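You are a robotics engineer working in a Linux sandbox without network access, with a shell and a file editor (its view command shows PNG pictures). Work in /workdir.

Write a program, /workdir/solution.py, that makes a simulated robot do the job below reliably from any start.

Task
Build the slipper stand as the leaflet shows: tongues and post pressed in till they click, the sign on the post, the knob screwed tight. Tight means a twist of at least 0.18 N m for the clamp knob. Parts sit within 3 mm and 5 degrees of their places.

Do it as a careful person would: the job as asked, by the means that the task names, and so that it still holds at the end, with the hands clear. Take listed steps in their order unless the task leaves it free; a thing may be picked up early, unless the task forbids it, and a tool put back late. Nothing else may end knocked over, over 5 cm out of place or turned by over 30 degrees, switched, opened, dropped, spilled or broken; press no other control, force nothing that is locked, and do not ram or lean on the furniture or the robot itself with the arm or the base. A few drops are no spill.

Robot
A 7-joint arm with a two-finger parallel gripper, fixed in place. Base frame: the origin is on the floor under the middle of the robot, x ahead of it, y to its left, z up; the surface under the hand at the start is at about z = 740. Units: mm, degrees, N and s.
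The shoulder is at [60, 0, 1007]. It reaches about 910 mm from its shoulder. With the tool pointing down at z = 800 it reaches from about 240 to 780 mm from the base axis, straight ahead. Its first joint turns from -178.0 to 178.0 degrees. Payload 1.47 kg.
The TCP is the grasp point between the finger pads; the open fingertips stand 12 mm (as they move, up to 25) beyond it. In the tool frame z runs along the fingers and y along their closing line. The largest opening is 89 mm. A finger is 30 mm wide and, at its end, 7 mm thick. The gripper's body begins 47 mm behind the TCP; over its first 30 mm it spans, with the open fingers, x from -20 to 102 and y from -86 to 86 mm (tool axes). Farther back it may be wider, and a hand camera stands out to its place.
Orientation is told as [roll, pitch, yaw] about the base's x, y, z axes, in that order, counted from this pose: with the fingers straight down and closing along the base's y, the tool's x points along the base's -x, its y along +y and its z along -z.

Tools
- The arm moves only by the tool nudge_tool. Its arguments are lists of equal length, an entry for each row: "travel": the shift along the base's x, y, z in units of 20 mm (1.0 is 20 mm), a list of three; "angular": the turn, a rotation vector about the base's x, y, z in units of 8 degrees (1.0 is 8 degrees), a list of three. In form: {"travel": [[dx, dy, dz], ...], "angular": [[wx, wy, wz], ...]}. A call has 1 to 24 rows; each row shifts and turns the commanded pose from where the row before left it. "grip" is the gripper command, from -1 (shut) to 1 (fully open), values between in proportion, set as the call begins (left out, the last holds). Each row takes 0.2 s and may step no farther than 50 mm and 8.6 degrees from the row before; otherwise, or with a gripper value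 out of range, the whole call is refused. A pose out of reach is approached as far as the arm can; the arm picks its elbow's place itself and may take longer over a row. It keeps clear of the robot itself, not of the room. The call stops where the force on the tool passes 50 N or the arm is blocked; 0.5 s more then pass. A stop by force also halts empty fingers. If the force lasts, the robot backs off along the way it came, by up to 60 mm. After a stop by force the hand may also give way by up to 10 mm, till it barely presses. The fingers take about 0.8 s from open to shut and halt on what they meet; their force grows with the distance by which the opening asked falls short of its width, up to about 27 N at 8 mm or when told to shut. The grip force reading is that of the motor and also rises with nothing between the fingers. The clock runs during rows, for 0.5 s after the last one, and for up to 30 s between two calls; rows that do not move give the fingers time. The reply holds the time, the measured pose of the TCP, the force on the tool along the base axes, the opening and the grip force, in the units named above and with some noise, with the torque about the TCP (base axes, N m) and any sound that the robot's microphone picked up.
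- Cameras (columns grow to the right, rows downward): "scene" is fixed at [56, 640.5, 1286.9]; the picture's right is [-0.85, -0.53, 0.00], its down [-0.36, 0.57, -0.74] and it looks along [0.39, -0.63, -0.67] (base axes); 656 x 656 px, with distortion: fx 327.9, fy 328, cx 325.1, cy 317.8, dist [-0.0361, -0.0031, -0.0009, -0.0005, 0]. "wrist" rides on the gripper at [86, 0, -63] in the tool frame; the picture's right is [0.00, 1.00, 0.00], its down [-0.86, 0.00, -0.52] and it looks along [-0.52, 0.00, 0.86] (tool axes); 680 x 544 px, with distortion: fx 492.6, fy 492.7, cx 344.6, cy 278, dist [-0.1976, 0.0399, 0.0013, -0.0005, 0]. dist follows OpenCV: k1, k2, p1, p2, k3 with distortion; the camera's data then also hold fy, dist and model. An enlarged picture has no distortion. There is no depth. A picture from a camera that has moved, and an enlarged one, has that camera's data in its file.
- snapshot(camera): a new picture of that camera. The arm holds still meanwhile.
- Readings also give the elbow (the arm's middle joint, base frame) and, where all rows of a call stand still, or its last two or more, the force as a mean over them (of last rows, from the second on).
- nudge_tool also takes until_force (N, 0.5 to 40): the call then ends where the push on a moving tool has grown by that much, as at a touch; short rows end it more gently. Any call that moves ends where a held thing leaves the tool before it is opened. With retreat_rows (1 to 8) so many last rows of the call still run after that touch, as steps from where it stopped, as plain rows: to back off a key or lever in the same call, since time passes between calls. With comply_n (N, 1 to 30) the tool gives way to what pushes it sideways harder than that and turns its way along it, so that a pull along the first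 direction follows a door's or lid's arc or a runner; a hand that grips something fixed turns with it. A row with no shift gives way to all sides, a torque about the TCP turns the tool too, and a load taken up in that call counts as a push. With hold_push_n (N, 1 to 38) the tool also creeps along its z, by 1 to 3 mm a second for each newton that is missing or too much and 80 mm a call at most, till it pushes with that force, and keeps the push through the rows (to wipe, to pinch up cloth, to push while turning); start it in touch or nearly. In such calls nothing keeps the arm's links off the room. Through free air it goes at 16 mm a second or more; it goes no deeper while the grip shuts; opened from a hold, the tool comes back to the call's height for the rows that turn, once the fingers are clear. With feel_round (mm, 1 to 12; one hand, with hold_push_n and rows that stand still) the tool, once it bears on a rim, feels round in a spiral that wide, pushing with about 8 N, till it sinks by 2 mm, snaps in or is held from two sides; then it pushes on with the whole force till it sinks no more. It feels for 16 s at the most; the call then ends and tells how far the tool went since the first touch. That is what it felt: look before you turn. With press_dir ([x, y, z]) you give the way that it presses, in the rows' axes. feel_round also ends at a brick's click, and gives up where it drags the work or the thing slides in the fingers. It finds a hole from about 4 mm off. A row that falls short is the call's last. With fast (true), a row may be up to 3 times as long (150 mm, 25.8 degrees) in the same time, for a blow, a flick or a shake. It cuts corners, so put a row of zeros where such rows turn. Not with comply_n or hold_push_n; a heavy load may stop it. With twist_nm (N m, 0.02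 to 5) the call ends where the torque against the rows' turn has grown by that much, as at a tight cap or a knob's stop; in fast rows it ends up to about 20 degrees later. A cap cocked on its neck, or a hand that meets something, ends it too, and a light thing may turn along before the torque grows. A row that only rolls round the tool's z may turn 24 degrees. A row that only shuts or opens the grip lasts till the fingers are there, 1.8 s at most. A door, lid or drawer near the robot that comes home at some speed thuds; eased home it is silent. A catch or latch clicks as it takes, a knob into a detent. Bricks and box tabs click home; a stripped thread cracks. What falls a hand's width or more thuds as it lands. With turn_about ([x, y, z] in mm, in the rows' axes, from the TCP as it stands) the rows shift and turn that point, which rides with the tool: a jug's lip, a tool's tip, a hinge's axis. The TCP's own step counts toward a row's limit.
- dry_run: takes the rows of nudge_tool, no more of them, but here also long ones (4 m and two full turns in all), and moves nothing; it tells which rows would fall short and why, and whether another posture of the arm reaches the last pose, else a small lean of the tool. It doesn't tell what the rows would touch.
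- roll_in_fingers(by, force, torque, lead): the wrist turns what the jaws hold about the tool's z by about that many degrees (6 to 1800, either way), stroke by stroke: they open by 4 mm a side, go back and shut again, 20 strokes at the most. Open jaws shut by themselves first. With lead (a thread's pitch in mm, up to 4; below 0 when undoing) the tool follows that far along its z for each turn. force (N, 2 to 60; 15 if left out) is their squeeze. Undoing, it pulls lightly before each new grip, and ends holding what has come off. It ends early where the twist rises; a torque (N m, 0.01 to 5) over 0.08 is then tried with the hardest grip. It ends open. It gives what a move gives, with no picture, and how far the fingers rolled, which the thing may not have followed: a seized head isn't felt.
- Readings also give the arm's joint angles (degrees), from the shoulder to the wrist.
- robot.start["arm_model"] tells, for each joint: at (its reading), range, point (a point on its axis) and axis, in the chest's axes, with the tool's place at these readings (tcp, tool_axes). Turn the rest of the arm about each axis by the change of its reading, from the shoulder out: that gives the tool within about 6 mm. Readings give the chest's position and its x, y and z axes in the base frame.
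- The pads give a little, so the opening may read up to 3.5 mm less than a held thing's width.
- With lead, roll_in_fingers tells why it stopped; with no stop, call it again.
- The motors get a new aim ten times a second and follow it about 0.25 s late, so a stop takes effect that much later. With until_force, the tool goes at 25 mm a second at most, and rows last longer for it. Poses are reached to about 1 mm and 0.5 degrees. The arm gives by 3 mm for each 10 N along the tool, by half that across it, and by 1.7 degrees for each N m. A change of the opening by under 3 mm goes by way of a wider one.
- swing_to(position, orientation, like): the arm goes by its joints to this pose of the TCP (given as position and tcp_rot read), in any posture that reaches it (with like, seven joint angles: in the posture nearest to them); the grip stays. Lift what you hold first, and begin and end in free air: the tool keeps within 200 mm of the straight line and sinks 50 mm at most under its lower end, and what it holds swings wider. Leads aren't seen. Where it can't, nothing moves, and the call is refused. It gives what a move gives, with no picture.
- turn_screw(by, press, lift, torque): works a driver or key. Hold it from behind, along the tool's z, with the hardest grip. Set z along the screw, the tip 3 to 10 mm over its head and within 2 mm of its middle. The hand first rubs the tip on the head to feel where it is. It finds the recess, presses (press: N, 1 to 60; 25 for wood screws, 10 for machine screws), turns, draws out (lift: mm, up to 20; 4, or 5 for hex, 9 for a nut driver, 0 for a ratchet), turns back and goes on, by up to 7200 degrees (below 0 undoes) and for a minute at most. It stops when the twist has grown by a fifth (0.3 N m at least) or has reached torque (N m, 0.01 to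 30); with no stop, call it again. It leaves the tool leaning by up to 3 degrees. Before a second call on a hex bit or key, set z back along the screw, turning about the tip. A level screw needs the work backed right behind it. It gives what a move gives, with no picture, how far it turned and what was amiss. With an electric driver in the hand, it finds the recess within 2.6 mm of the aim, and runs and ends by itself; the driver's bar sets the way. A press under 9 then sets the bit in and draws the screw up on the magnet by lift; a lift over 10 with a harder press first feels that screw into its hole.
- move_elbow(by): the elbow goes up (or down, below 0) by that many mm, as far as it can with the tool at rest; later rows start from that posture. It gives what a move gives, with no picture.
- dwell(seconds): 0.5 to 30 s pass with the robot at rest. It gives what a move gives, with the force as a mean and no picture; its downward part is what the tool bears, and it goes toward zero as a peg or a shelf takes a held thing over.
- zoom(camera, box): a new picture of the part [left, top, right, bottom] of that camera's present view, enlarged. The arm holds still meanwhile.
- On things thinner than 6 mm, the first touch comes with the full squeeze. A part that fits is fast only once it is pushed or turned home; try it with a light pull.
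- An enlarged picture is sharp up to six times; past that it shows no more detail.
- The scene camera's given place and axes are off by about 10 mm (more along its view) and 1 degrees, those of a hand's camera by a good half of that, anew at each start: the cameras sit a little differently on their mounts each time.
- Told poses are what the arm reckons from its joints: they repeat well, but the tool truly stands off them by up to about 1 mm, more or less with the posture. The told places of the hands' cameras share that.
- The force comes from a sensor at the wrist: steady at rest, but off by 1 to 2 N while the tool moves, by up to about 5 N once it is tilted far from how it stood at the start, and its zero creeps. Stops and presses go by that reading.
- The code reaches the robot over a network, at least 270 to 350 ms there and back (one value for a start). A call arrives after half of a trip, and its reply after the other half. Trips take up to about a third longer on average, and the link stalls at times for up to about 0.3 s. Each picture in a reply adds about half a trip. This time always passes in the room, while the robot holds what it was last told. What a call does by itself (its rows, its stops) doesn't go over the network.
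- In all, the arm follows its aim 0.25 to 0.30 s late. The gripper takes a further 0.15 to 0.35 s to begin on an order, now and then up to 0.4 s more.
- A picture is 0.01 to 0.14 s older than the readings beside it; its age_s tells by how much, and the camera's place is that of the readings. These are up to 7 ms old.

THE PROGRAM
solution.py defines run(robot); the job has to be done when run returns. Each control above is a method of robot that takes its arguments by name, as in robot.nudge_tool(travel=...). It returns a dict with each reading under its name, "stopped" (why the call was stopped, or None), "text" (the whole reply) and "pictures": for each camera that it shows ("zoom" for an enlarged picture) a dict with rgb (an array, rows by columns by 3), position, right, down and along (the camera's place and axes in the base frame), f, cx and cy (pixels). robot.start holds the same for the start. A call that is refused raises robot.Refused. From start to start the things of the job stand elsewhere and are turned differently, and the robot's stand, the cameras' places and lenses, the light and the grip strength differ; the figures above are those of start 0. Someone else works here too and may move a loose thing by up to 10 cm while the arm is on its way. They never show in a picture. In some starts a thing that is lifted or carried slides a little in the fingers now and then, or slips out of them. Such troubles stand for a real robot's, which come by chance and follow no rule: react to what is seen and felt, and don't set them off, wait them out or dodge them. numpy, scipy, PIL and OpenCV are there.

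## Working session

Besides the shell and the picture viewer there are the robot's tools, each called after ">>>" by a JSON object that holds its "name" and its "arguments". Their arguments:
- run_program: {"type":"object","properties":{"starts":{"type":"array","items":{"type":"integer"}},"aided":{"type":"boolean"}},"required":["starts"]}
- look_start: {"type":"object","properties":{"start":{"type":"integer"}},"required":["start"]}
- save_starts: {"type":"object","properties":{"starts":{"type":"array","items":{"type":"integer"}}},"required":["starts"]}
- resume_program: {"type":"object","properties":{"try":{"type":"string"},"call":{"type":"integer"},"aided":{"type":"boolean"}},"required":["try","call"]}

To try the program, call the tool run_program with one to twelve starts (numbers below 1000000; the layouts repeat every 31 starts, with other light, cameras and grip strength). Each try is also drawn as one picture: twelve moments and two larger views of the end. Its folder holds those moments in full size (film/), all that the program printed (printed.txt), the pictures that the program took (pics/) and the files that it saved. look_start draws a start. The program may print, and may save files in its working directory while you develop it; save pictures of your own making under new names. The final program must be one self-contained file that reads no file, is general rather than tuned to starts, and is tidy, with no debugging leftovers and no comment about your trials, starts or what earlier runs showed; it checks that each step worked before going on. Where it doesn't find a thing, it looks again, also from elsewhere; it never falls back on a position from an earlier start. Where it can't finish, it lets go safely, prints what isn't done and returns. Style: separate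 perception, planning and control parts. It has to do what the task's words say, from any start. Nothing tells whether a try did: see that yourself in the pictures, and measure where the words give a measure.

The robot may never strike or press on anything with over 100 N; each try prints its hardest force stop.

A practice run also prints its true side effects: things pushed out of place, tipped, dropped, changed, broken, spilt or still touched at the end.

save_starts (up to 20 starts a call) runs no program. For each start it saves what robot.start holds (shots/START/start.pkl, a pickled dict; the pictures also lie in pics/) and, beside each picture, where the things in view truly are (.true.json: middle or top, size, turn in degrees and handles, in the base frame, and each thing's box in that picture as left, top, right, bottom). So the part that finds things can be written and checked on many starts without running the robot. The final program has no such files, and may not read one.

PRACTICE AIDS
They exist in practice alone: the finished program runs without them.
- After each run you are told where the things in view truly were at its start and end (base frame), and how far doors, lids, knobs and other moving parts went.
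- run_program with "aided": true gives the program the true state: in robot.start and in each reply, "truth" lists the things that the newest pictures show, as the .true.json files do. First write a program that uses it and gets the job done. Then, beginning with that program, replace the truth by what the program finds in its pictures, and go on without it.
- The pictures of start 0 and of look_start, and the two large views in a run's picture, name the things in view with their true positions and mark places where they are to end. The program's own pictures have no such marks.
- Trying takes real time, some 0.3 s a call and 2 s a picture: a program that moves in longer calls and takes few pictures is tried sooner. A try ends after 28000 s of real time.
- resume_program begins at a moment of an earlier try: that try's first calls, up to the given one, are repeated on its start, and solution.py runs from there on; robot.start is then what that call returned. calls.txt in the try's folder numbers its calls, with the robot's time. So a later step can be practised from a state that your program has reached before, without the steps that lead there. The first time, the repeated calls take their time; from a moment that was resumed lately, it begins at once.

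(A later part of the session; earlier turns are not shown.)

```bash
cd /workdir && cat src/10_models* src/20_perception*
```

```text
"""Builds the slipper stand: long tongues, post, short tongues, sign, clamp knob.

Perception  finds the parts by colour in the hand camera's pictures and fits their outlines.
Planning    chooses grips, spots for regripping and clear paths over a height map of the table.
Control     moves the arm and the fingers.
The job     takes the leaflet's steps in order and checks each one.

Units are mm, degrees and N. A pose is a 4 x 4 matrix in the robot's base frame.
"""
import collections
import contextlib
import copy
import functools
import itertools

import cv2
import numpy as np
from scipy.spatial import ConvexHull
from scipy.spatial.transform import Rotation, Slerp


# ======================================================================================
# Geometry and the shapes of the kit
# ======================================================================================

X, Y, Z = np.eye(3)
UP = Z
PAINTS = TABLE, WHITE, WOOD, PINK, BLUE, RED, OTHER, GREY, DARK = range(9)


def make_pose(axes=np.eye(3), origin=(0, 0, 0)):
    pose = np.eye(4)
    pose[:3, :3], pose[:3, 3] = axes, origin
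    return pose


def shift(x=0.0, y=0.0, z=0.0):
    return make_pose(origin=(x, y, z))


def turn(axis, angle):
    return make_pose(Rotation.from_euler(axis, angle, degrees=True).as_matrix())


def twist(step, about=np.zeros(3)):
    """The motion that turns by step[3:] (radians) about a point, then shifts by step[:3]."""
    axes = Rotation.from_rotvec(step[3:]).as_matrix()
    return make_pose(axes, about - axes @ about + step[:3])


def inverse(pose):
    return make_pose(pose[:3, :3].T, -pose[:3, :3].T @ pose[:3, 3])


def transform(pose, points):
    return np.asarray(points, float) @ pose[:3, :3].T + pose[:3, 3]


def unit(vectors):
    return vectors / (np.linalg.norm(vectors, axis=-1, keepdims=True) + 1e-12)


def bearing(vector):
    return np.degrees(np.arctan2(vector[1], vector[0]))


def gap(one, other, point=(0, 0, 0)):
    """How far a point moves, and by what angle, from one pose to another."""
    angle = Rotation.from_matrix(one[:3, :3].T @ other[:3, :3]).magnitude()
    return np.linalg.norm(transform(one, point) - transform(other, point)), np.degrees(angle)


def nearest_axis(direction):
    best = np.abs(direction).argmax()
    return np.eye(3)[best] * np.sign(direction[best])


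def box(x, y, z):
    """Corners of a box; a side is given as its two ends or as a size centred on zero."""
    sides = [side if np.ndim(side) else (-side / 2, side / 2) for side in (x, y, z)]
    return np.array(list(itertools.product(*sides)), float)


def prism(radius, z, sides):
    angles = (np.arange(sides) + 0.5) * 2 * np.pi / sides
    return np.array([[radius * np.cos(a), radius * np.sin(a), h] for a in angles for h in z])


def spread(start, end, spacing):
    """Evenly spaced points along a line, clear of its ends."""
    count = max(1, int(np.linalg.norm(end - start) / spacing))
    return start + np.outer((np.arange(count) + 0.5) / count, end - start)


class Solid:
    """A convex piece with points along its edges and the two face normals at each."""

    def __init__(self, corners, paints=(), bevel=0.0, spacing=3.0):
        self.corners, self.paints, self.bevel = corners, paints, bevel
        hull = ConvexHull(corners)
        self.planes = np.unique(hull.equations.round(6), axis=0)
        rows = []
        for face, neighbours in enumerate(hull.neighbors):
            for other in neighbours[neighbours > face]:
                normals = hull.equations[[face, other], :3]
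                if normals[0] @ normals[1] < 0.9999:
                    start, end = corners[np.intersect1d(hull.simplices[face], hull.simplices[other])]
                    rows += [[point, unit(end - start), *normals] for point in spread(start, end, spacing)]
        self.edges = np.array(rows)

    def outline(self, eye):
        """Points of the silhouette as seen from eye, with their outward normals."""
        point, along, left, right = self.edges.transpose(1, 0, 2)
        sight = eye - point
        keep = (sight * left).sum(1) * (sight * right).sum(1) < 0
        corner = ((left + right) / (1 + (left * right).sum(1))[:, None])[keep]
        out = unit(np.cross(along[keep], sight[keep]))
        jut = (out * corner).sum(1, keepdims=True)
        out = out * np.sign(jut)
        return point[keep] - self.bevel * (np.abs(jut) - 1) * out, along[keep], out

    def crossings(self, eye, points, margin=0.0):
        """Where the rays from eye to points enter and leave this piece, grown by margin; 1 is at the points."""
        at_eye = self.planes[:, :3] @ eye + self.planes[:, 3] - margin
        slope = (points - eye) @ self.planes[:, :3].T
        crossing = -at_eye / np.where(np.abs(slope) < 1e-9, 1e-9, slope)
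        return np.where(slope < 0, crossing, 0).max(1), np.where(slope >= 0, crossing, np.inf).min(1)

    def hides(self, eye, points, margin):
        enters, leaves = self.crossings(eye, points, margin)
        return enters < np.minimum(leaves, 1)


class Mark:
    """A rectangle on a face that looks along +-z or +-y: a socket's mouth or a label."""

    def __init__(self, centre, size, normal, paints):
        self.paints, self.normal = paints, np.array(normal, float)
        first = np.array([1.0, 0.0, 0.0])
        second = np.cross(self.normal, first)
        self.corners = np.array([np.add(centre, a * first * size[0] / 2 + b * second * size[1] / 2)
                                 for a, b in ((-1, -1), (1, -1), (1, 1), (-1, 1))])
        rows = []
        for start, end in zip(self.corners, np.roll(self.corners, -1, axis=0)):
            along = unit(end - start)
            rows += [[point, along, np.cross(along, self.normal)]
                     for point in spread(start + along, end - along, 2.0 if max(size) < 50 else 4.0)]
        self.edges = np.array(rows)

    def outline(self, eye):
        sight = unit(eye - self.corners.mean(0))
        return self.edges[:len(self.edges) if sight @ self.normal > 0.2 else 0].transpose(1, 0, 2)


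class Shape:
    """A part. Its x runs across it and its z points up once it is mounted.

    It looks alike when turned about z by period. Its rests are the ways to lay it down: the first is the
    one it is mounted from, and each of the others is a step away from an earlier one. Its inks are the
    paints that it has on its marks alone.
    """

    def __init__(self, name, solids, rests, marks=(), inks=(), period=180):
        self.name, self.solids, self.marks, self.inks = name, solids, marks, inks
        self.paints = solids[0].paints
        self.corners = np.vstack([solid.corners for solid in solids])
        self.size = np.ptp(self.corners, axis=0)
        self.middle = self.corners.min(0) + self.size / 2
        self.edge_points = np.vstack([solid.edges[:, 0] for solid in solids])
        self.skin = np.vstack([self.corners, self.edge_points[::3]])
        self.rests, self.alike = rests, [turn('z', angle) for angle in range(0, 360, period)]


def tongue_shape(name, paint, length, width, tenon):
    radius, foot = width / 2, tenon / 2 + 4
    half = [(foot, TENON), (radius, TENON + 0.55 * (length - TENON))]
    half += [(radius * np.cos(a), length - radius + radius * np.sin(a)) for a in np.radians(range(0, 91, 15))]
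    blade = np.unique(np.round([[side * x, y, z] for x, z in half for side in (-1, 1) for y in (-6, 6)], 6), axis=0)
    solids = [Solid(blade, (paint,), 1.2), Solid(box(tenon, 12, (0, TENON)), (WOOD,), 1.2, 2.0)]
    return Shape(name, solids, rests=(FLAT, *TOPPLING, ON_EDGE))


TENON = 16.0
UPRIGHT, INVERTED, FLAT, ON_EDGE = np.eye(4), turn('x', 180), turn('x', -90), turn('y', 90)
TOPPLING = [FLAT @ turn('z', lean) for lean in (38, -38)]

LONG_SOCKETS = [(-66.0, 42.0), (66.0, 42.0)]
SHORT_SOCKETS = [(-66.0, -42.0), (66.0, -42.0)]
BASE = Shape('base', [Solid(box(240, 150, (-26, 0)), (WOOD, PINK), 1.2, 5.0)], rests=(UPRIGHT,), marks=[
    Mark((0, -64, 0), (200, 14), UP, (PINK, WHITE)),
    Mark((0, 0, -0.5), (18.8, 12.8), UP, (DARK,)),
    *[Mark((x, y, -0.5), (30.8, 12.8), UP, (DARK,)) for x, y in LONG_SOCKETS],
    *[Mark((x, y, -0.5), (20.8, 12.8), UP, (DARK,)) for x, y in SHORT_SOCKETS]])
LONG = tongue_shape('long tongue', BLUE, 181.0, 52.0, 30.0)
SHORT = tongue_shape('short tongue', PINK, 131.0, 44.0, 20.0)
POST = Shape('post', rests=(FLAT, *TOPPLING, ON_EDGE), solids=[
    Solid(box(24, 18, (TENON, 206)), (WOOD,), 1.2),
    Solid(box(18, 12, (0, TENON)), (WOOD,), 1.2, 2.0),
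    Solid(box(14, 10, (206, 239)), (WOOD,), 0.3, 2.0),
    Solid(prism(2.9, (239, 253), 12))])
SIGN = Shape('sign', rests=(UPRIGHT, ON_EDGE, FLAT, INVERTED), inks=(RED, PINK),
             solids=[Solid(box(110, 24, (0, 36)), (WHITE, GREY, RED, PINK), 1.0)],
             marks=[Mark((0, 0, 35.5), (15, 11), UP, (DARK,)), Mark((0, 0, 0.5), (15, 11), -UP, (DARK,)),
                    Mark((0, 12, 18), (110, 36), Y, ()), Mark((0, -12, 18), (110, 36), -Y, ())])
KNOB = Shape('knob', rests=(UPRIGHT, FLAT, INVERTED), period=30, solids=[
    Solid(np.vstack([prism(15.4, (15.5, 26.5), 12), prism(13.9, (14, 28), 12)]), (DARK, GREY), 0.0, 2.0),
    Solid(prism(11.0, (0, 14), 24), (DARK, GREY), 1.2, 2.0)])

ORDER, PLUGS = (LONG, LONG, POST, SHORT, SHORT, SIGN, KNOB), (LONG, POST, SHORT)
SIGN_ON_POST, KNOB_ON_POST = shift(z=206), shift(z=242)
SEATS = [shift(x, y, -TENON) for x, y in (*LONG_SOCKETS, (0, 0), *SHORT_SOCKETS)]
SEATS += [SEATS[2] @ SIGN_ON_POST, SEATS[2] @ KNOB_ON_POST]
THREAD_LENGTH, THREAD_PITCH, TIGHT = 6.0, 1.0, 0.25


def resting(shape, rest, level):
    """The shape in one of its rests, its middle over the origin and its length along x."""
    spans = np.ptp(transform(rest, shape.corners), axis=0)
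    pose = turn('z', 90 if spans[1] > spans[0] + 5 else 0) @ rest
    middle = transform(pose, shape.middle)
    return shift(-middle[0], -middle[1], level - transform(pose, shape.corners)[:, 2].min()) @ pose


def laid_flat(shape, pose, level):
    """The pose that a part settles into when it is let go at this pose."""
    down = max((turned[:3, :3] @ nearest_axis(-turned[2, :3]) for turned in pose @ np.array(shape.alike)), key=lambda d: -d[2])
    pose = twist(np.r_[0, 0, 0, Rotation.align_vectors([-UP], [down])[0].as_rotvec()], transform(pose, shape.middle)) @ pose
    return shift(z=level - transform(pose, shape.corners)[:, 2].min()) @ pose


# ======================================================================================
# The hand
# ======================================================================================

FULL_OPENING = 88.8
CAMERA_IN_TOOL = make_pose(np.column_stack([[0, 1, 0], [-0.8557, 0, -0.5175], [-0.5175, 0, 0.8557]]), (86, 0, -63))


def fingertip(opening):
    """How far the fingertips stand beyond the TCP: they swing out as they shut."""
    return np.sqrt(55.0 ** 2 - (opening / 2 - 9) ** 2) - 29.9


def finger_boxes(opening):
    """Both fingers, from tip to knuckle, as boxes in the tool frame."""
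    steps = [(30, 0, 7, 0, 16), (30, 0, 14, 16, 36), (28, -1, 23, 36, 52), (16, 5, 34, 48, 62), (14, 10, 43, 60, 92)]
    tip, half = fingertip(opening), opening / 2
    return [box(width, (side * (half + inner), side * (half + outer)), (tip - high, tip - low))
            for side in (-1, 1) for width, inner, outer, low, high in steps]


def palm_boxes():
    """The gripper's body, the box on its back and the camera with its bracket."""
    return [box(44, 100, (-75, -47)), box(60, 108, (-110, -75)), box(78, 108, (-155, -110)),
            box((-60, -30), 42, (-130, -78)), box((72, 112), 32, (-92, -52)), box((35, 85), 14, (-128, -82))]
# ======================================================================================
# Perception
# ======================================================================================

# Each paint as (log red/green, log blue/green), counted from the table's own colour.
TINTS = [(TABLE, (0.0, 0.0)), (WHITE, (0.18, 0.03)), (WOOD, (0.36, -0.21)), (WOOD, (0.39, -0.31)),
         (WOOD, (0.55, -0.5)), (PINK, (0.84, 0.3)), (PINK, (0.55, 0.2)), (BLUE, (-0.1, 0.34)), (BLUE, (-0.33, 0.45)),
         (BLUE, (-0.5, 0.5)), (RED, (1.35, 0.05)), (RED, (0.8, -0.05)), (WHITE, (0.11, 0.22)), (OTHER, (-0.35, 0.95)),
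         (OTHER, (0.9, -0.9)), (OTHER, (0.3, -1.0)), (OTHER, (-0.7, -0.3))]

# How far a fit may stray, in mm along and degrees about the axes that it is given.
ON_TABLE = (10, 10, 0.05, 0.02, 0.02, 10)
FREELY = (10, 10, 10, 10, 10, 10)
IN_HAND = (5, 0.5, 5, 1.5, 6, 1.5)
ARM_ERROR = (0.7, 0.7, 0.7, 0.12, 0.12, 0.12)


def tint_of(image):
    smooth = cv2.GaussianBlur(image, (0, 0), 1.2) + 2
    return np.log(smooth[..., [0, 2]] / smooth[..., 1:2]), smooth.mean(2)


def sample(image, at, how=cv2.INTER_LINEAR):
    at = at.astype(np.float32)
    return cv2.remap(image, at[..., 0], at[..., 1], how)


def disc(radius):
    size = 2 * int(round(radius)) + 1
    return cv2.getStructuringElement(cv2.MORPH_ELLIPSE, (size, size))


def grow(mask, radius):
    return cv2.dilate(mask.astype(np.uint8), disc(radius)) > 0


class Camera:
    """What is learnt about the hand camera in this run: its true seat and the table's colour."""

    def __init__(self):
        self.mount = np.eye(4)
        self.table_tint = None

    @property
    def calibrated(self):
        return not np.allclose(self.mount, np.eye(4))

    def learn_colours(self, pictures):
        tints = np.vstack([tint_of(p['rgb'].astype(np.float32))[0][::3, ::3].reshape(-1, 2) for p in pictures])
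        counts, reds, blues = np.histogram2d(*tints.T, bins=80, range=[[-0.8, 0.8]] * 2)
        red, blue = np.unravel_index(cv2.GaussianBlur(counts, (0, 0), 1).argmax(), counts.shape)
        near = np.linalg.norm(tints - (reds[red] + 0.01, blues[blue] + 0.01), axis=1) < 0.08
        self.table_tint = np.median(tints[near], axis=0).astype(np.float32)


class View:
    """A picture without its distortion, each pixel labelled with its paint."""

    def __init__(self, camera, picture, tool, opening):
        self.camera, self.tool, self.opening = camera, tool, opening
        axes = np.column_stack([picture['right'], picture['down'], picture['along']])
        self.told = make_pose(Rotation.from_matrix(axes).as_matrix(), picture['position'])
        self.focal = picture['f']
        self._undistort(picture)
        self._label()
        self.mask_fingers()

    def mask_fingers(self):
        fingers = self.mask([transform(self.tool, corners) for corners in finger_boxes(self.opening)])
        self.usable = self.inside & ~grow(fingers, 7 if self.camera.calibrated else 45)

    def mask_load(self, things):
        self.usable &= ~self.cover(things, 25)
        return self

    def _undistort(self, picture):
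        height, width = picture['rgb'].shape[:2]
        lens = np.array([[picture['f'], 0, picture['cx']], [0, picture.get('fy', picture['f']), picture['cy']], [0, 0, 1]])
        self.centre = np.array([picture['cx'] + 70, picture['cy'] + 50])
        ideal = np.array([[self.focal, 0, self.centre[0]], [0, self.focal, self.centre[1]], [0, 0, 1]])
< truncated lines 336-597 >
...ap(backdrop, shape, pose) for backdrop in backdrops])
    return np.average(matches, weights=shares ** 2) if shares.sum() > least else None


def patches(backdrop, paints):
    """The outlines of the fresh patches of these paints."""
    mask = (backdrop.view.paints(paints) & backdrop.fresh).astype(np.uint8)
    mask = cv2.morphologyEx(cv2.morphologyEx(mask, cv2.MORPH_OPEN, disc(1)), cv2.MORPH_CLOSE, disc(2))
    mask = cv2.morphologyEx(mask, cv2.MORPH_OPEN, disc(3))
    contours = cv2.findContours(mask, cv2.RETR_EXTERNAL, cv2.CHAIN_APPROX_NONE)[0]
    return [contour[:, 0].astype(float) for contour in contours if len(contour) > 30]


def footprint(points):
    """Centre, length, width and bearing of the least rectangle round some points."""
    centre, (length, width), angle = cv2.minAreaRect(points[:, :2].astype(np.float32))
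    return (np.array(centre), length, width, angle) if length >= width else (np.array(centre), width, length, angle + 90)


def find_base(views, level):
    """A rough pose for the base: where its plan, a wooden board with a pink strip, best matches the views."""
    cell, corner, top = 4.0, np.array([100.0, -800.0]), level + BASE.size[2]
    grid = np.dstack([*(np.indices((230, 400)) * cell + corner[:, None, None]), np.full((230, 400), top)])
    votes = np.zeros((3, 230, 400), np.float32)
    for view in views:
        pixels, depth = view.project(grid)
        seen = sample(np.where(view.usable, view.labels, OTHER).astype(np.uint8) + 1, pixels, cv2.INTER_NEAREST)
        votes += [(seen == paint + 1) & (depth > 20) for paint in (TABLE, WOOD, PINK)]
    table, wood, pink = votes / np.maximum(votes.sum(0), 1)
    around = np.moveaxis(np.indices((85, 85)) - 42, 0, -1) * cell
    best = (0.45, None)
    for heading in range(0, 360, 4):
        x, y = np.moveaxis(around @ turn('z', heading)[:2, :2], -1, 0)
        strip, board = (np.abs(x) < 100) & (np.abs(y + 64) < 7), (np.abs(x) < 120) & (np.abs(y) < 75)
        rim = (np.abs(x) < 135) & (np.abs(y) < 90) & ~board
        match = sum(cv2.filter2D(image, -1, (weight * zone / zone.sum()).astype(np.float32), borderType=cv2.BORDER_CONSTANT)
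                    for image, zone, weight in ((wood - table, board & ~strip, 0.6), (table - wood, rim, 0.25), (pink, strip, 0.25)))
        if match.max() > best[0]:
            place = np.array(np.unravel_index(match.argmax(), match.shape)) * cell + corner
            best = (match.max(), shift(*place, top) @ turn('z', heading))
    return best[1]


def part_guesses(backdrop, shape, level):
    """Poses for a part in its usual rest, from patches that look about as large as it would there."""
    view, lying = backdrop.view, resting(shape, shape.rests[0], level)
    z = transform(lying, shape.middle)[2]
    painted = np.vstack([solid.corners for solid in shape.solids if solid.paints == shape.paints])
    for pixels in patches(backdrop, shape.paints):
        centre, length, width, angle = footprint(view.on_level(pixels, z))
        if length > 1.5 * shape.size.max() + 30 or np.hypot(*centre) > 1100:
            continue
        for flip in (0, 15) if shape is KNOB else (0, 180):
            pose = shift(*centre) @ turn('z', angle + flip) @ lying
            model = footprint(view.on_level(view.project(transform(pose, painted))[0], z))
            if 0.75 < length / model[1] < 1.25 and 0.6 < width / model[2] < 1.5:
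                yield shift(*(centre - model[0])) @ pose


def distinct(shape, poses, spacing):
    """The poses whose middles are apart from those of all earlier ones."""
    kept = []
    for pose in poses:
        if all(gap(pose, other, shape.middle)[0] > spacing for other in kept):
            kept.append(pose)
    return kept


def detect(backdrops, shape, level):
    """All places where the views show this shape whole and in its usual rest on the table, the surest first."""
    def shows(backdrop, pose):
        return backdrop.view.shows(transform(pose, shape.corners)).all()

    poses, others = [], backdrops[0].things
    for backdrop in backdrops:
        for guess in part_guesses(backdrop, shape, level):
            fit = fit_pose(shape, guess, [backdrop.view], ON_TABLE, others, reach=7.0)
            new = all(gap(fit.pose, pose)[0] > 4 or gap(fit.pose, pose)[1] > 20 for pose in poses)
            if new and shows(backdrop, fit.pose) and fit.seen > 0.55 and fit.agreement > 0.5:
                if overlap(backdrop, shape, fit.pose)[0] > 0.65:
                    poses.append(fit.pose)
    rated = []
    for pose in poses:
        showing = [backdrop for backdrop in backdrops if shows(backdrop, pose)]
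        fit = fit_pose(shape, pose, [backdrop.view for backdrop in showing], ON_TABLE, others, reach=3.0)
        rated.append(((paint_match(showing, shape, fit.pose) or 0) + 0.5 * fit.agreement, fit.pose))
    return distinct(shape, [pose for _, pose in sorted(rated, key=lambda entry: -entry[0])], 35)


class Search:
    """Finds a part that may lie or lean in any way.

    Random poses climb towards where the part's edges fall on its paint and on edges of the pictures,
    where it accounts for the most of the fresh paint, and where something bears it.
    """

    def __init__(self, shape, backdrops, world):
        self.shape, self.backdrops, self.world = shape, backdrops, world
        self.ground, self.random = world.ground(), np.random.default_rng(0)
        solids = [solid for solid in shape.solids if solid.paints]
        palette = sorted({solid.paints for solid in solids})
        points = np.vstack([solid.edges[:, 0] for solid in solids]) - shape.middle
        layers = np.concatenate([[palette.index(solid.paints)] * len(solid.edges) for solid in solids])
        chosen = self.random.choice(len(points), 80, replace=False)
        self.points, self.layers = points[chosen].astype(np.float32), layers[chosen]
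        self.sharp = [np.dstack([self._evidence(backdrop, paints) for paints in palette]) for backdrop in backdrops]
        self.fresh, self.stale = (np.vstack([self._sightings(backdrop, fresh) for backdrop in backdrops]) for fresh in (True, False))
        self.probes = self.random.permutation(self.fresh)[:120].astype(np.float32)
        due = np.prod(np.sort(shape.size)[1:]) * 3 * (backdrops[0].view.focal / 380) ** 2
        self.probe_worth = len(self.fresh) / max(len(self.probes), 1) / np.clip(len(self.fresh), 0.5 * due, 1.5 * due)

    @staticmethod
    def _evidence(backdrop, paints):
        view = backdrop.view
        painted = view.paints(paints)
        smooth = cv2.GaussianBlur(view.image, (0, 0), 1.2) / view.level
        slope = np.sqrt(sum(cv2.Sobel(smooth, -1, *order, scale=0.125) ** 2 for order in ((1, 0), (0, 1))).sum(2))
        edge = np.clip(slope / 0.04 - 0.3, 0, 1) * ~backdrop.outlines
        near_fresh, near = grow(painted & backdrop.fresh, 2), grow(painted, 2)
        return np.where(near, 0.15 + 0.6 * near_fresh + 0.6 * edge, -1).astype(np.float32)

    def _sightings(self, backdrop, fresh):
        """The rays, as eye and direction, on which the part's paint shows over ground that is free of clutter."""
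        view, world = backdrop.view, self.world
        painted = view.paints(self.shape.paints) & view.usable & (backdrop.fresh == fresh)
        pixels = np.argwhere(cv2.morphologyEx(painted.astype(np.uint8), cv2.MORPH_OPEN, disc(3)))[:, ::-1]
        pixels = pixels[~world.clutter[world.index(view.on_level(pixels, world.level))]]
        return np.hstack([np.tile(view.eye, (len(pixels), 1)), view.rays(pixels)])

    def _blurred(self, blur):
        return [cv2.GaussianBlur(image, (0, 0), blur).reshape(image.shape) for image in self.sharp]

    def _bodies(self, turns, places):
        return self.points @ turns.transpose(0, 2, 1).astype(np.float32) + places[:, None].astype(np.float32)

    def _clearance(self, bodies):
        return (bodies[..., 2] - self.ground[self.world.index(bodies)]).min(1)

    def _coverage(self, turns, places):
        """The share of the fresh paint that the part's bounding box covers."""
        turns, half = turns.astype(np.float32), (self.shape.size / 2).astype(np.float32)
        eyes, rays = (self.probes[:, :3] - places[:, None].astype(np.float32)) @ turns, self.probes[:, 3:] @ turns + 1e-9
        middle, spread_ = -eyes / rays, half / np.abs(rays)
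        return ((middle - spread_).max(2) < (middle + spread_).min(2)).sum(1) * self.probe_worth

    def _score(self, turns, places, evidence):
        bodies = self._bodies(turns, places)
        total, count = 0.0, 0.7 * len(self.points)
        for backdrop, image in zip(self.backdrops, evidence):
            pixels, depth = backdrop.view.project(bodies)
            at = tuple(np.clip(pixels[..., 1 - k] + 0.5, 0, image.shape[k] - 1).astype(int) for k in (0, 1))
            showing = backdrop.view.usable[at] & (depth < backdrop.depths[at] + 4)
            total, count = total + (image[(*at, self.layers)] * showing).sum(1), count + showing.sum(1)
        clearance, astray = self._clearance(bodies), self.world.clutter[self.world.index(bodies)].mean(1)
        doubt = 0.008 * np.minimum(np.abs(clearance), 15) - 0.02 * np.minimum(clearance + 3, 0) + 3 * np.maximum(astray - 0.5, 0)
        return total / count + 0.7 * self._coverage(turns, places) - doubt

    def _seeds(self, count):
        """Random poses that stand on the ground and cover a pixel of the part's paint."""
        random, sightings = self.random, np.vstack([self.fresh, self.stale[::12]])
        eyes, rays = np.split(random.choice(sightings, count), 2, axis=1)
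        faces = Rotation.from_matrix(np.array([UPRIGHT, INVERTED, FLAT, FLAT, ON_EDGE])[random.integers(5, size=count), :3, :3])
        angles = np.column_stack([random.uniform(0, 360, count), random.exponential(16, count), random.uniform(0, 360, count)])
        turns = (Rotation.from_euler('zxz', angles, degrees=True) * faces).as_matrix()
        bodies = self._bodies(turns, np.zeros((count, 3)))
        anchors = bodies[np.arange(count)[:, None], random.integers(len(self.points), size=(count, 2))].mean(1)
        z = self.world.level + random.uniform(0, 30, count) + anchors[:, 2] - bodies[..., 2].min(1)
        places = eyes + rays * ((z - eyes[:, 2]) / np.minimum(rays[:, 2], -0.05))[:, None] - anchors
        places[:, 2] -= self._clearance(self._bodies(turns, places))
        return turns, places

    def _climb(self, turns, places, evidence, strides):
        """Moves each pose by random steps that better its score; returns them with the best first."""
        count, levers = len(turns), np.sqrt((self.points ** 2).sum(1).mean() - (self.points ** 2).mean(0))
        for stride in strides:
            noise = self.random.normal(0, stride, (count, 14, 6)) * (self.random.random((count, 14, 6)) < 0.5)
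            noise[:, 0] = 0
            turns = np.repeat(turns, 14, axis=0) @ Rotation.from_rotvec(noise[..., 3:].reshape(-1, 3) / levers).as_matrix()
            places = (places[:, None] + noise[..., :3]).reshape(-1, 3)
            scores = self._score(turns, places, evidence)
            best = scores.reshape(count, 14).argmax(1) + 14 * np.arange(count)
            best = best[np.argsort(-scores[best])]
            turns, places = turns[best], places[best]
        return turns, places

    def candidates(self):
        """Poses that match the views, best first."""
        if not len(self.fresh) + len(self.stale):
            return []
        turns, places = self._seeds(24000)
        evidence = self._blurred(5.0)
        best = np.argsort(-self._score(turns, places, evidence))[:140]
        turns, places = self._climb(turns[best], places[best], evidence, np.geomspace(9, 3, 14))
        mistakable = [turn('y', 180)] if self.shape in PLUGS else [turn('x', angle) for angle in (90, 180, 270)]
        turns = np.vstack([turns[:45]] + [turns[:15] @ other[:3, :3] for other in mistakable])
        places = np.vstack([places[:45]] + [places[:15]] * len(mistakable))
        turns, places = self._climb(turns, places, self._blurred(1.5), np.geomspace(4, 0.4, 22))
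        return [make_pose(axes, place) @ shift(*-self.shape.middle) for axes, place in zip(turns, places)]

    def best_pose(self, hints=()):
        """The pose that the views bear out best, or None. hints are further poses worth trying."""
        shape, views, others = self.shape, [backdrop.view for backdrop in self.backdrops], self.backdrops[0].things
        guesses = []
        for pose in self.candidates():
            if all(unlike(shape, pose, other) for other in guesses) and len(guesses) < 6:
                guesses.append(pose)
        rated, evidence = [], self._blurred(1.0)
        for guess in [*guesses, *hints]:
            fits = [(fit_pose(shape, guess, views, FREELY, others, reach=3.0), 0.0)]
            flat = laid_flat(shape, fits[0][0].pose, self.ground[self.world.index(transform(guess, shape.middle))])
            if np.abs(transform(flat, shape.corners) - transform(fits[0][0].pose, shape.corners)).max() < 9:
                fits.append((fit_pose(shape, flat, views, ON_TABLE, others, reach=3.0), 0.06))
            for fit, favour in fits:
                match = paint_match(self.backdrops, shape, fit.pose, least=1.2) or 0
                score = self._score(fit.pose[None, :3, :3], transform(fit.pose, shape.middle)[None], evidence)[0]
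                if match > 0.65 and match + fit.support > (1.35 if shape in PLUGS else 1.55) and score > 0.4:
                    rated.append((match + score + 0.5 * fit.agreement + favour, fit.pose))
        return max(rated, key=lambda entry: entry[0])[1] if rated else None


def unlike(shape, one, other):
    """Whether two poses of a part differ by more than a fit would mend."""
    corners = transform(other, shape.corners)
    return all(np.abs(transform(one @ alike, shape.corners) - corners).max() > 6 for alike in shape.alike)


def word_upright(backdrops, pose):
    """Whether the sign's word stands upright at this pose: its middle, the two Ps, is heavier at the top."""
    x, z = np.meshgrid(np.arange(-36, 36, 0.5), np.arange(6, 30, 0.5))
    verdict = 0.0
    for backdrop, side in itertools.product(backdrops, (1, -1)):
        view, face = backdrop.view, transform(pose, np.dstack([x, np.full_like(x, side * SIGN.size[1] / 2), z]))
        facing = side * pose[:3, 1] @ unit(view.eye - face.mean((0, 1)))
        pixels, depth = view.project(face)
        if facing > 0.15 and view.shows(face.reshape(-1, 3)).all():
            showing = sample(backdrop.depths, pixels, cv2.INTER_NEAREST) > depth
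            green = sample(view.image, pixels)[..., 1]
            ink = (green > np.mean(np.percentile(green, (20, 90)))) & showing
            middle, ends = ink & (np.abs(x) < 8), ink & (np.abs(x) >= 8)
            if middle.any() and ends.any():
                verdict += facing * showing[np.abs(x) < 8].mean() ** 3 * (z[middle].mean() - z[ends].mean())
    return verdict >= 0
```

```bash
cd /workdir && sed -n 78,345p src/20_perception.py
```

```text
        lens = np.array([[picture['f'], 0, picture['cx']], [0, picture.get('fy', picture['f']), picture['cy']], [0, 0, 1]])
        self.centre = np.array([picture['cx'] + 70, picture['cy'] + 50])
        ideal = np.array([[self.focal, 0, self.centre[0]], [0, self.focal, self.centre[1]], [0, 0, 1]])
        dist = np.array(picture.get('dist', np.zeros(5)), float)
        x, y = cv2.initUndistortRectifyMap(lens, dist, None, ideal, (width + 140, height + 100), cv2.CV_32FC1)
        self.image = cv2.remap(picture['rgb'], x, y, cv2.INTER_CUBIC, borderMode=cv2.BORDER_REPLICATE).astype(np.float32)
        self.inside = (x > 2) & (x < width - 3) & (y > 2) & (y < height - 3)

    def _label(self):
        tint, light = tint_of(self.image)
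        tint -= self.camera.table_tint
        distances = np.array([(tint[..., 0] - a) ** 2 + (tint[..., 1] - b) ** 2 for _, (a, b) in TINTS])
        self.labels = np.array([paint for paint, _ in TINTS], np.uint8)[distances.argmin(0)]
        table = light[(self.labels == TABLE) & self.inside]
        self.level = np.percentile(table if len(table) > 5000 else light[self.inside], 60)
        limit = np.array([0.33, 0.48, 0.38, 0.25, 0.2, 0.15, 0.4])[self.labels]
        self.labels[(self.labels == WHITE) & (light < 0.9 * self.level)] = GREY
        self.labels[light < limit * self.level] = DARK

    @property
    def pose(self):
        return self.told @ self.camera.mount

    @property
    def eye(self):
        return self.pose[:3, 3]

    def project(self, points):
        """Pixels of points, and their depths."""
        seen = transform(inverse(self.pose), points)
        depth = np.maximum(seen[..., 2], 1.0)
        return self.focal * seen[..., :2] / depth[..., None] + self.centre, depth

    def rays(self, pixels):
        return np.column_stack([(pixels - self.centre) / self.focal, np.ones(len(pixels))]) @ self.pose[:3, :3].T

    def on_level(self, pixels, z):
        rays = self.rays(pixels)
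        return self.eye + rays * ((z - self.eye[2]) / np.minimum(rays[:, 2], -0.05))[:, None]

    def shows(self, points):
        pixels, depth = self.project(points)
        return (sample(self.usable.view(np.uint8), pixels[None], cv2.INTER_NEAREST)[0] > 0) & (depth > 20)

    def mask(self, hulls):
        """The pixels covered by convex bodies, each given by its corners."""
        canvas = np.zeros(self.labels.shape, np.uint8)
        for corners in hulls:
            pixels, depth = self.project(corners)
            if (depth > 10).sum() > 2:
                outline = cv2.convexHull((np.clip(pixels[depth > 10], -2e4, 2e4) * 8).astype(np.int32))
                cv2.fillConvexPoly(canvas, outline, 1, shift=3)
        return canvas > 0

    def cover(self, things, margin=0):
        """The pixels covered by (shape, pose) pairs, grown by margin pixels."""
        return grow(self.mask([transform(pose, solid.corners) for shape, pose in things for solid in shape.solids]), margin)

    def paints(self, paints):
        return cv2.LUT(self.labels, np.isin(np.arange(256), paints).astype(np.uint8)) > 0

    def depths(self, shape, pose):
        """How far away a shape's surface is at each pixel; infinite beside it."""
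        depths, back = np.full(self.labels.shape, np.inf, np.float32), inverse(pose)
        for solid in shape.solids:
            rows, columns = np.nonzero(self.mask([transform(pose, solid.corners)]))
            ahead = transform(back, self.eye + self.rays(np.column_stack([columns, rows])))
            depths[rows, columns] = np.minimum(depths[rows, columns], solid.crossings(transform(back, self.eye), ahead)[0])
        return depths


class Backdrop:
    """What the known things account for in a view: their depths, and which pixels they leave fresh."""

    def __init__(self, view, things):
        self.view, self.things = view, []
        self.depths = np.full(view.labels.shape, np.inf, np.float32)
        self.fresh, self.outlines = view.usable.copy(), np.zeros_like(view.usable)
        for thing in things:
            self.add(*thing)

    def add(self, shape, pose):
        view = self.view
        self.things.append((shape, pose))
        self.depths = np.minimum(self.depths, view.depths(shape, pose))
        for piece in (*shape.solids, *shape.marks):
            mask = view.mask([transform(pose, piece.corners)])
            if mask.any():
                wider = grow(mask, 4)
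                self.fresh &= ~(wider & view.paints((WOOD,) if piece in BASE.solids else (*piece.paints, DARK, GREY)))
                self.outlines |= wider & grow(~mask, 4)


class Edges:
    """A shape's visible outline in one view, matched to the nearest likely edges of the picture."""

    def __init__(self, view, shape, pose, others, reach):
        self.view = view
        self._visible_outline(shape, pose, others)
        if len(self.points):
            self._search(reach)
        else:
            self.offset = self.scale = self.found = np.zeros(0)

    def _visible_outline(self, shape, pose, others):
        eye = transform(inverse(pose), self.view.eye)
        rows, paints, self.total = [], [], 0
        for piece in [*shape.solids, *shape.marks]:
            if not piece.paints:
                continue
            point, along, out = piece.outline(eye)
            keep = np.ones(len(point), bool)
            if piece in shape.solids:
                for solid in shape.solids:
                    if solid is not piece:
                        beyond = 40 * unit(point - eye) * (shape is KNOB)
                        keep &= ~solid.hides(eye, point + 0.5 * out + beyond, 0.3)
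            self.total += keep.sum()
            rows.append(np.stack([point, point + along, point + out], axis=1)[keep])
            paints.append(np.tile(np.isin(PAINTS, piece.paints), (keep.sum(), 1)))
        rows, paints = transform(pose, np.vstack(rows)), np.vstack(paints)
        keep = self.view.shows(rows[:, 0]) if len(rows) else np.zeros(0, bool)
        for other, place in others:
            back = inverse(place)
            for solid in other.solids:
                keep &= ~solid.hides(transform(back, self.view.eye), transform(back, rows[:, 0]), 1.5)
        pixels, depth = self.view.project(rows[keep])
        self.points, self.paints, self.pixels = rows[keep, 0], paints[keep], pixels[:, 0]
        self.scale = self.view.focal / depth[:, 0]
        self.tangent = unit(pixels[:, 1] - pixels[:, 0])
        normal = self.tangent[:, ::-1] * (1, -1)
        self.normal = normal * np.sign(((pixels[:, 2] - pixels[:, 0]) * normal).sum(1, keepdims=True))

    def _search(self, reach):
        """Along each normal, the sharpest step that has the piece's paint on its inner side."""
        limit = np.maximum(reach * self.scale, 2.0)
        half = int(2 * min(limit.max(), 70)) + 7
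        steps = np.arange(-half, half + 1) / 2
        line = self.pixels[:, None] + self.normal[:, None] * steps[:, None]
        colour = sum(sample(self.view.image, line + self.tangent[:, None] * side) for side in (-2, -1, 0, 1, 2)) / 5
        contrast = np.linalg.norm(colour[:, 8:-4] - colour[:, 4:-8], axis=2) / self.view.level
        rows = np.arange(len(line))
        painted = self.paints[rows[:, None], sample(self.view.labels, line, cv2.INTER_NEAREST)].astype(float)
        usable = sample(self.view.usable.view(np.uint8), line, cv2.INTER_NEAREST) > 0
        inside, outside = (painted[:, :-12] + painted[:, 2:-10]) / 2, (painted[:, 12:] + painted[:, 10:-2]) / 2
        steps = steps[6:-6]
        merit = np.sqrt(contrast) * (0.2 + inside * (1 - 0.7 * outside)) * np.exp(-0.5 * (steps / limit[:, None]) ** 2)
        peak = (contrast[:, 1:-1] >= contrast[:, 2:]) & (contrast[:, 1:-1] > contrast[:, :-2])
        merit = (merit * usable[:, 6:-6] * (np.abs(steps) <= limit[:, None]))[:, 1:-1] * peak
        best = merit.argmax(1) + 1
        before, top, after = (contrast[rows, best + k] for k in (-1, 0, 1))
        self.offset = steps[best] + 0.25 * np.clip((after - before) / (2 * top - before - after + 1e-9), -1, 1)
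        self.found = (merit.max(1) > 0) * np.clip((top - 0.04) / 0.08, 0, 1)

    def gradient(self):
        """How each offset answers to a shift of its point in the base frame."""
        slant = (self.normal * (self.pixels - self.view.centre)).sum(1, keepdims=True) / self.view.focal
        return np.hstack([self.normal, -slant]) * self.scale[:, None] @ self.view.pose[:3, :3].T

    def jacobian(self, about):
        gradient = self.gradient()
        return np.hstack([gradient, np.cross(self.points - about, gradient)])

    def weights(self, reach):
        """Robust weights, eased because neighbouring points share their errors."""
        width = np.maximum(0.35 * reach * self.scale, 0.7)
        return self.found / (1 + (self.offset / width) ** 2) ** 2 / (0.25 + (0.25 * self.scale) ** 2) / 6

    def agreeing(self):
        return ((np.abs(self.offset) < np.maximum(0.7 * self.scale, 1.2)) * self.found).sum()


class Fit:
    """A pose with how much of its outline is seen, and how much of that lies near and right on edges of the pictures."""

    def __init__(self, pose, edges):
        self.pose = pose
        count = sum(len(e.points) for e in edges)
        self.seen = count / max(1, sum(e.total for e in edges))
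        self.support = sum(e.found.sum() for e in edges) / max(count, 12)
        self.agreement = sum(e.agreeing() for e in edges) / max(count, 12)


def stiffness(freedom, axes):
    both = np.kron(np.eye(2), axes)
    return both @ np.diag(np.r_[freedom[:3], np.radians(freedom[3:])] ** -2.0) @ both.T


def narrowing(reach):
    """Search ranges that shrink from reach down to a millimetre."""
    return np.geomspace(reach, 1.0, 3 + int(2 * np.log2(reach)))


def fit_pose(shape, guess, views, freedom, others=(), reach=5.0, axes=np.eye(3), about=None):
    """Moves a shape from its guessed pose till its outline lies on the edges in the views."""
    about = transform(guess, shape.middle) if about is None else about
    prior, step = stiffness(freedom, axes), np.zeros(6)
    for span in narrowing(reach):
        system, target = prior.copy(), -prior @ step
        for view in views:
            edges = Edges(view, shape, twist(step, about) @ guess, others, span)
            if len(edges.points):
                jacobian = edges.jacobian(about + step[:3])
                weighted = jacobian.T * edges.weights(span)
                system += weighted @ jacobian
                target += weighted @ edges.offset
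        step += np.linalg.solve(system, target)
    pose = twist(step, about) @ guess
    return Fit(pose, [Edges(view, shape, pose, others, 1.5) for view in views])


def calibrate(camera, base, views):
    """Finds the camera's seat on the hand together with the base's pose, from views near and far.

    Each view may be off by the arm's own small error. Returns the pose and how many views bore it out.
    """
    prior = np.zeros((12, 12))
    prior[:6, :6] = stiffness((20, 20, 5, 0.02, 0.02, 20), np.eye(3))
    prior[6:, 6:] = stiffness((6, 6, 9, 0.7, 0.7, 0.7), np.eye(3))
    step, about = np.zeros(12), base[:3, 3]
    camera.mount = np.eye(4)
    for reach in (12.0, 4.0, 2.0):
        system, target, good = prior.copy(), -prior @ step, 0
        pose = twist(step[:6], about) @ base
        for view in views:
            rough = fit_pose(BASE, pose, [view], (10, 10, 6, 0.5, 0.5, 3), reach=reach)
            if rough.seen < 0.2 or rough.agreement < 0.7:
                continue
            edges = Edges(view, BASE, rough.pose, (), 1.2)
            drift = transform(pose @ inverse(rough.pose), edges.points) - edges.points
            on_arm = -edges.jacobian(view.eye) @ np.kron(np.eye(2), view.pose[:3, :3])
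            jacobian = np.column_stack([on_arm, edges.jacobian(about), on_arm, edges.offset - (edges.gradient() * drift).sum(1)])
            normal = jacobian.T * edges.weights(1.2) @ jacobian
            normal = normal[6:, 6:] - normal[6:, :6] @ np.linalg.solve(normal[:6, :6] + stiffness(ARM_ERROR, np.eye(3)), normal[:6, 6:])
            system, target, good = system + normal[:12, :12], target + normal[:12, 12], good + 1
        step += np.linalg.solve(system, target)
        camera.mount = twist(step[6:])
    for view in views:
        view.mask_fingers()
    return twist(step[:6], about) @ base, good


def overlap(backdrop, shape, pose):
    """How well a shape matches the patch of its paint that it lies on (1 is perfect), and how much of it shows."""
    view = backdrop.view
    depths = view.depths(shape, pose)
    body = np.isfinite(depths)
    showing = body & view.usable & ~grow(body & (backdrop.depths < depths - 2), 2)
    painted = np.zeros_like(body)
    for solid in shape.solids:
        painted |= view.mask([transform(pose, solid.corners)]) & view.paints(solid.paints or PAINTS[1:])
    painted &= ~view.paints(shape.inks)
    for mark in shape.marks:
        if mark.normal @ (transform(inverse(pose), view.eye) - mark.corners[0]) > 0:
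            painted |= grow(view.mask([transform(pose, mark.corners)]), 2) & (view.labels != TABLE)
    scale = view.focal / np.linalg.norm(transform(pose, shape.middle) - view.eye)
    rim = (cv2.distanceTransform((~body).astype(np.uint8), cv2.DIST_L2, 3) < 6 * scale) & ~body
    spill = rim & backdrop.fresh & view.paints(shape.paints)
    in_frame = np.mean(np.abs(view.project(transform(pose, shape.skin))[0] / view.centre - 1).max(1) < 1)
    return (painted & showing).sum() / max(1, (showing | spill).sum()), in_frame * showing.sum() / max(1, body.sum())


def paint_match(backdrops, shape, pose, least=0.3):
    """The overlap in several views, each weighted by the share of the shape that it shows; None if those add up to too little."""
    matches, shares = np.transpose([overlap(backdrop, shape, pose) for backdrop in backdrops])
    return np.average(matches, weights=shares ** 2) if shares.sum() > least else None
```

```bash
cd /workdir && cat src/30_world.py src/50_control.py
```

```text
class Part:
    """One piece of the kit: lying at a pose, held, mounted at a seat on the base, or lost since its last pose."""

    def __init__(self, shape):
        self.shape, self.pose, self.seat, self.last_pose = shape, None, None, None
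        self.vain_searches = 0

    def lose(self, last_pose):
        self.pose, self.seat, self.last_pose = None, None, last_pose


class World:
    """What the pictures have shown: the base, the parts, which cells of the table are free, and which were not at first."""

    CELL, CORNER, CELLS = 2.0, np.array([100.0, -860.0]), (480, 860)
    UNSEEN, FREE, HIDDEN, TAKEN = range(4)

    def __init__(self, level):
        self.level = level
        self.base = None
        self.parts = [Part(shape) for shape in ORDER]
        self.cells = np.full(self.CELLS, self.UNSEEN, np.uint8)
        self.clutter = np.ones(self.CELLS, bool)

    def pose_of(self, part):
        return part.pose if part.seat is None else self.base @ part.seat

    def mounted(self, shape):
        return [part for part in self.parts if part.shape is shape and part.seat is not None]

    def loose(self, shape):
        return [part for part in self.parts if part.shape is shape and part.seat is None]

    def free_seats(self, shape):
        """Where a part of this shape may go, in each of the turns that look alike."""
        if shape in (SIGN, KNOB):
            seats = [post.seat @ (SIGN_ON_POST if shape is SIGN else KNOB_ON_POST) for post in self.mounted(POST)]
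        else:
            seats = [seat for seat, owner in zip(SEATS, ORDER)
                     if owner is shape and all(gap(seat, part.seat)[0] > 5 for part in self.mounted(shape))]
        return [seat @ alike for seat in seats for alike in shape.alike]

    def seat_at(self, shape, pose, distance, angle):
        """The free seat that a part at this pose is so near to, or None."""
        for seat in self.free_seats(shape):
            if np.less(gap(self.base @ seat, pose), (distance, angle)).all():
                return seat
        return None

    def things(self, but=()):
        """Shapes and poses of the base and of all parts whose place is known."""
        known = [(BASE, self.base)] if self.base is not None and BASE not in but else []
        return known + [(part.shape, self.pose_of(part)) for part in self.parts
                        if part not in but and self.pose_of(part) is not None]

    def just_before(self, part):
        """The world as it will be when a part's turn has come, and that part's double in it."""
        later = copy.copy(self)
        later.parts = [copy.copy(other) for other in self.parts]
        double = later.parts[self.parts.index(part)]
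        for other, seat in zip(later.parts, SEATS):
            if other is not double and ORDER.index(other.shape) <= ORDER.index(part.shape):
                other.pose, other.seat = None, seat
        return later, double

    def index(self, points):
        cell = ((points[..., :2] - self.CORNER) / self.CELL + 0.5).astype(int)
        return np.clip(cell[..., 0], 0, self.CELLS[0] - 1), np.clip(cell[..., 1], 0, self.CELLS[1] - 1)

    def map_table(self, views, in_hand=()):
        """A cell is free if any view shows the table there, and taken if they show a strange thing."""
        grid = np.dstack([*(np.indices(self.CELLS) * self.CELL + self.CORNER[:, None, None]),
                          np.full(self.CELLS, self.level)])
        free, strange, hidden = np.zeros((3, *self.CELLS), bool)
        for view in views:
            pixels, depth = view.project(grid)
            sorts = np.where(view.labels == TABLE, self.FREE, self.TAKEN).astype(np.uint8)
            sorts[view.cover(self.things(), 9) & (view.labels != TABLE)] = self.HIDDEN
            sorts[~view.usable | view.cover(in_hand, 25)] = self.UNSEEN
            steep = np.linalg.norm(grid[..., :2] - view.eye[:2], axis=2) < 1.3 * (view.eye[2] - self.level)
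            seen = sample(sorts, pixels, cv2.INTER_NEAREST) * (steep & (depth > 20))
            free |= seen == self.FREE
            strange |= seen == self.TAKEN
            hidden |= seen == self.HIDDEN
        strange_wide = cv2.morphologyEx((strange & ~free).astype(np.uint8), cv2.MORPH_OPEN, disc(2)) > 0
        self.cells[(hidden | strange) & (self.cells == self.UNSEEN)] = self.HIDDEN
        self.cells[hidden & (self.stamp(np.zeros(self.CELLS), self.things(), margin=16) > 0)] = self.HIDDEN
        self.cells[strange_wide] = self.TAKEN
        self.cells[free] = self.FREE

    def blocked(self):
        return np.isin(self.cells, (self.UNSEEN, self.TAKEN))

    def large(self, cells):
        """Those of the cells that hang together over more ground than a part could cover."""
        _, numbers, stats, _ = cv2.connectedComponentsWithStats(cells.astype(np.uint8), connectivity=4)
        return cells & (stats[:, cv2.CC_STAT_AREA] * self.CELL ** 2 > 12000)[numbers]

    def note_clutter(self):
        """Notes the ground that doesn't belong to the kit; while a part is missing, a small thing may be that part."""
        complete = all(part.pose is not None for part in self.parts)
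        self.clutter = self.blocked() if complete else self.large(self.blocked())

    def plan(self, corners):
        """The cells under a convex body."""
        cells, patch = (corners[:, 1::-1] - self.CORNER[::-1]) / self.CELL, np.zeros(self.CELLS, np.uint8)
        return cv2.fillConvexPoly(patch, cv2.convexHull((cells * 8).astype(np.int32)), 1, shift=3) > 0

    def stamp(self, heights, things, margin=0):
        for shape, pose in things:
            for solid in shape.solids:
                corners = transform(pose, solid.corners)
                patch = grow(self.plan(corners), margin / self.CELL)
                heights[patch] = np.maximum(heights[patch], corners[:, 2].max())
        return heights

    def ground(self):
        """The top of what a fallen part can lie on: the table, the base with its sockets and the other loose parts."""
        things = self.things(but=[part for part in self.parts if part.seat is not None])
        ground = self.stamp(np.full(self.CELLS, self.level, np.float32), things)
        for socket in BASE.marks[1:]:
            ground[self.plan(transform(self.base, socket.corners))] = self.base[2, 3] - TENON
        return cv2.erode(ground, disc(1))

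    def heights(self, but=()):
        """The top of whatever stands on each cell.

        Small strange things count as low. Large clutter and unseen ground count as rising steeply away
        from the robot, as a leaning leaflet does.
        """
        blocked = self.blocked()
        large, rows = self.large(blocked & self.clutter), np.arange(self.CELLS[0])[:, None]
        last_open = np.maximum.accumulate(np.where(large, -1, rows), axis=0)
        rise = np.where(last_open < 0, 0, 1.6 * self.CELL * (rows - last_open))
        rise[:, large.all(0)] = 450
        heights = (self.level + blocked * 30 + np.minimum(rise, 450)).astype(np.float32)
        return self.stamp(heights, self.things(but))

    def room(self, but=()):
        """For each cell, the distance to the nearest one that isn't bare table."""
        bare = self.stamp(np.zeros(self.CELLS, np.float32), self.things(but)) == 0
        return cv2.distanceTransform((bare & ~self.blocked()).astype(np.uint8), cv2.DIST_L2, 5) * self.CELL
# ======================================================================================
# Control
# ======================================================================================

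class Setback(Exception):
    """A step went wrong in a way that another try may mend."""


class NoPath(Setback):
    """The planner knows no clear way to a pose."""


class Arm:
    """The robot's controls in terms of poses, with its latest readings."""

    STILL = np.zeros((2, 6))

    def __init__(self, robot):
        self.robot, self.reading = robot, robot.start
        self.clicked = False

    @property
    def pose(self):
        turned = Rotation.from_euler('xyz', self.reading['tcp_rot'], degrees=True).as_matrix()
        return make_pose(turned @ TOOL_DOWN[:3, :3], self.reading['position'])

    @property
    def joints(self):
        return np.radians(self.reading['joint angles'])

    @property
    def opening(self):
        return float(np.clip(self.reading['gripper_width'], 0, FULL_OPENING))

    @property
    def force(self):
        return np.array(self.reading.get('mean force', self.reading['force']), float)

    @property
    def dropped(self):
        """Whether the fingers have shut on nothing."""
        return self.opening < 4.5

    def _note(self, reading):
        self.reading = reading
        noises = [line for line in reading['text'].splitlines() if line.startswith('heard')]
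        self.clicked |= any('snap' in line or 'click' in line for line in noises)

    def picture(self):
        return self.robot.snapshot(camera='wrist')['pictures']['wrist']

    @staticmethod
    def _arguments(rows):
        return {'travel': (rows[:, :3] / 20).tolist(), 'angular': (rows[:, 3:] / 8).tolist()}

    def send(self, rows, **options):
        """Runs rows of shifts and turns; tells whether they all ran."""
        for first in range(0, len(rows), 24):
            self._note(self.robot.nudge_tool(**self._arguments(rows[first:first + 24]), **options))
            if self.reading['stopped'] or 'out of reach' in self.reading['text']:
                return False
        return True

    @staticmethod
    def rows_along(poses, pace=1.0):
        """Rows that follow the poses, starting and ending gently."""
        poses = np.array(poses)
        turns = Rotation.from_matrix(poses[:, :3, :3])
        lengths = np.maximum(np.linalg.norm(np.diff(poses[:, :3, 3], axis=0), axis=1) / 42,
                             np.degrees((turns[1:] * turns[:-1].inv()).magnitude()) / 7.8)
        marks = np.r_[0, np.cumsum(lengths + 1e-6)] / pace
        speeds = np.ones(int(marks[-1]) + 2)
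        speeds[[0, -1]] = 0.5
        times = np.r_[0, np.cumsum(speeds)] / speeds.sum() * marks[-1] * (1 - 1e-9)
        places = np.column_stack([np.interp(times, marks, poses[:, k, 3]) for k in range(3)])
        turns = Slerp(marks, turns)(times)
        return np.hstack([np.diff(places, axis=0), (turns[1:] * turns[:-1].inv()).as_rotvec(degrees=True)])

    def follow(self, poses, pace=1.0, **options):
        """Goes along the poses, and gives an arm that lags some more time."""
        arrived = self.send(np.vstack([self.rows_along(poses, pace), self.STILL]), **options)
        if arrived and 'hold_push_n' not in options and gap(self.pose, poses[-1])[0] > 3.5:
            return self.send(np.tile(self.STILL, (3, 1)))
        return arrived

    def straight(self, goal, pace=1.0, **options):
        return self.follow([self.pose, goal], pace, **options)

    def push(self, depth, force, aside=(0, 0), step=2.0):
        """Goes slowly down, and aside as it starts, until the force has grown; tells whether it met something."""
        count = max(1, int(np.ceil(depth / step)))
        rows = np.tile([0, 0, -depth / count, 0, 0, 0], (count, 1))
        rows[0, :2] = aside
        return not self.send(rows, until_force=force)

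    def feel_round(self, radius, force):
        """Feels for a hole under the held part, and pushes the part down into it."""
        self.send(np.zeros((4, 6)), hold_push_n=force, feel_round=radius, press_dir=[0, 0, -1])

    def step(self, shift_by, count=2):
        return self.send(np.vstack([np.tile(np.r_[shift_by, 0, 0, 0] / count, (count, 1)), self.STILL]))

    def open_to(self, opening):
        self.send(self.STILL[:1], grip=float(np.clip(2 * opening / FULL_OPENING - 1, -1, 1)))

    def shut(self):
        self.open_to(0)

    def roll(self, angle, torque, pitch):
        """Screws what is between the jaws; tells whether the twist rose to that torque, and the angle rolled."""
        self._note(self.robot.roll_in_fingers(by=angle, force=15, torque=torque, lead=pitch))
        return 'torque asked' in (self.reading['stopped'] or ''), abs(self.reading['fingers rolled'])

    def swing(self, goal, joints):
        """Goes to goal in the posture nearest to joints; tells whether it got there, or None if refused."""
        angles = Rotation.from_matrix((goal @ TOOL_DOWN)[:3, :3]).as_euler('xyz', degrees=True)
        try:
            self._note(self.robot.swing_to(position=goal[:3, 3].tolist(), orientation=angles.tolist(),
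                                           like=np.degrees(joints).tolist()))
        except self.robot.Refused:
            return None
        return not self.reading['stopped']
```

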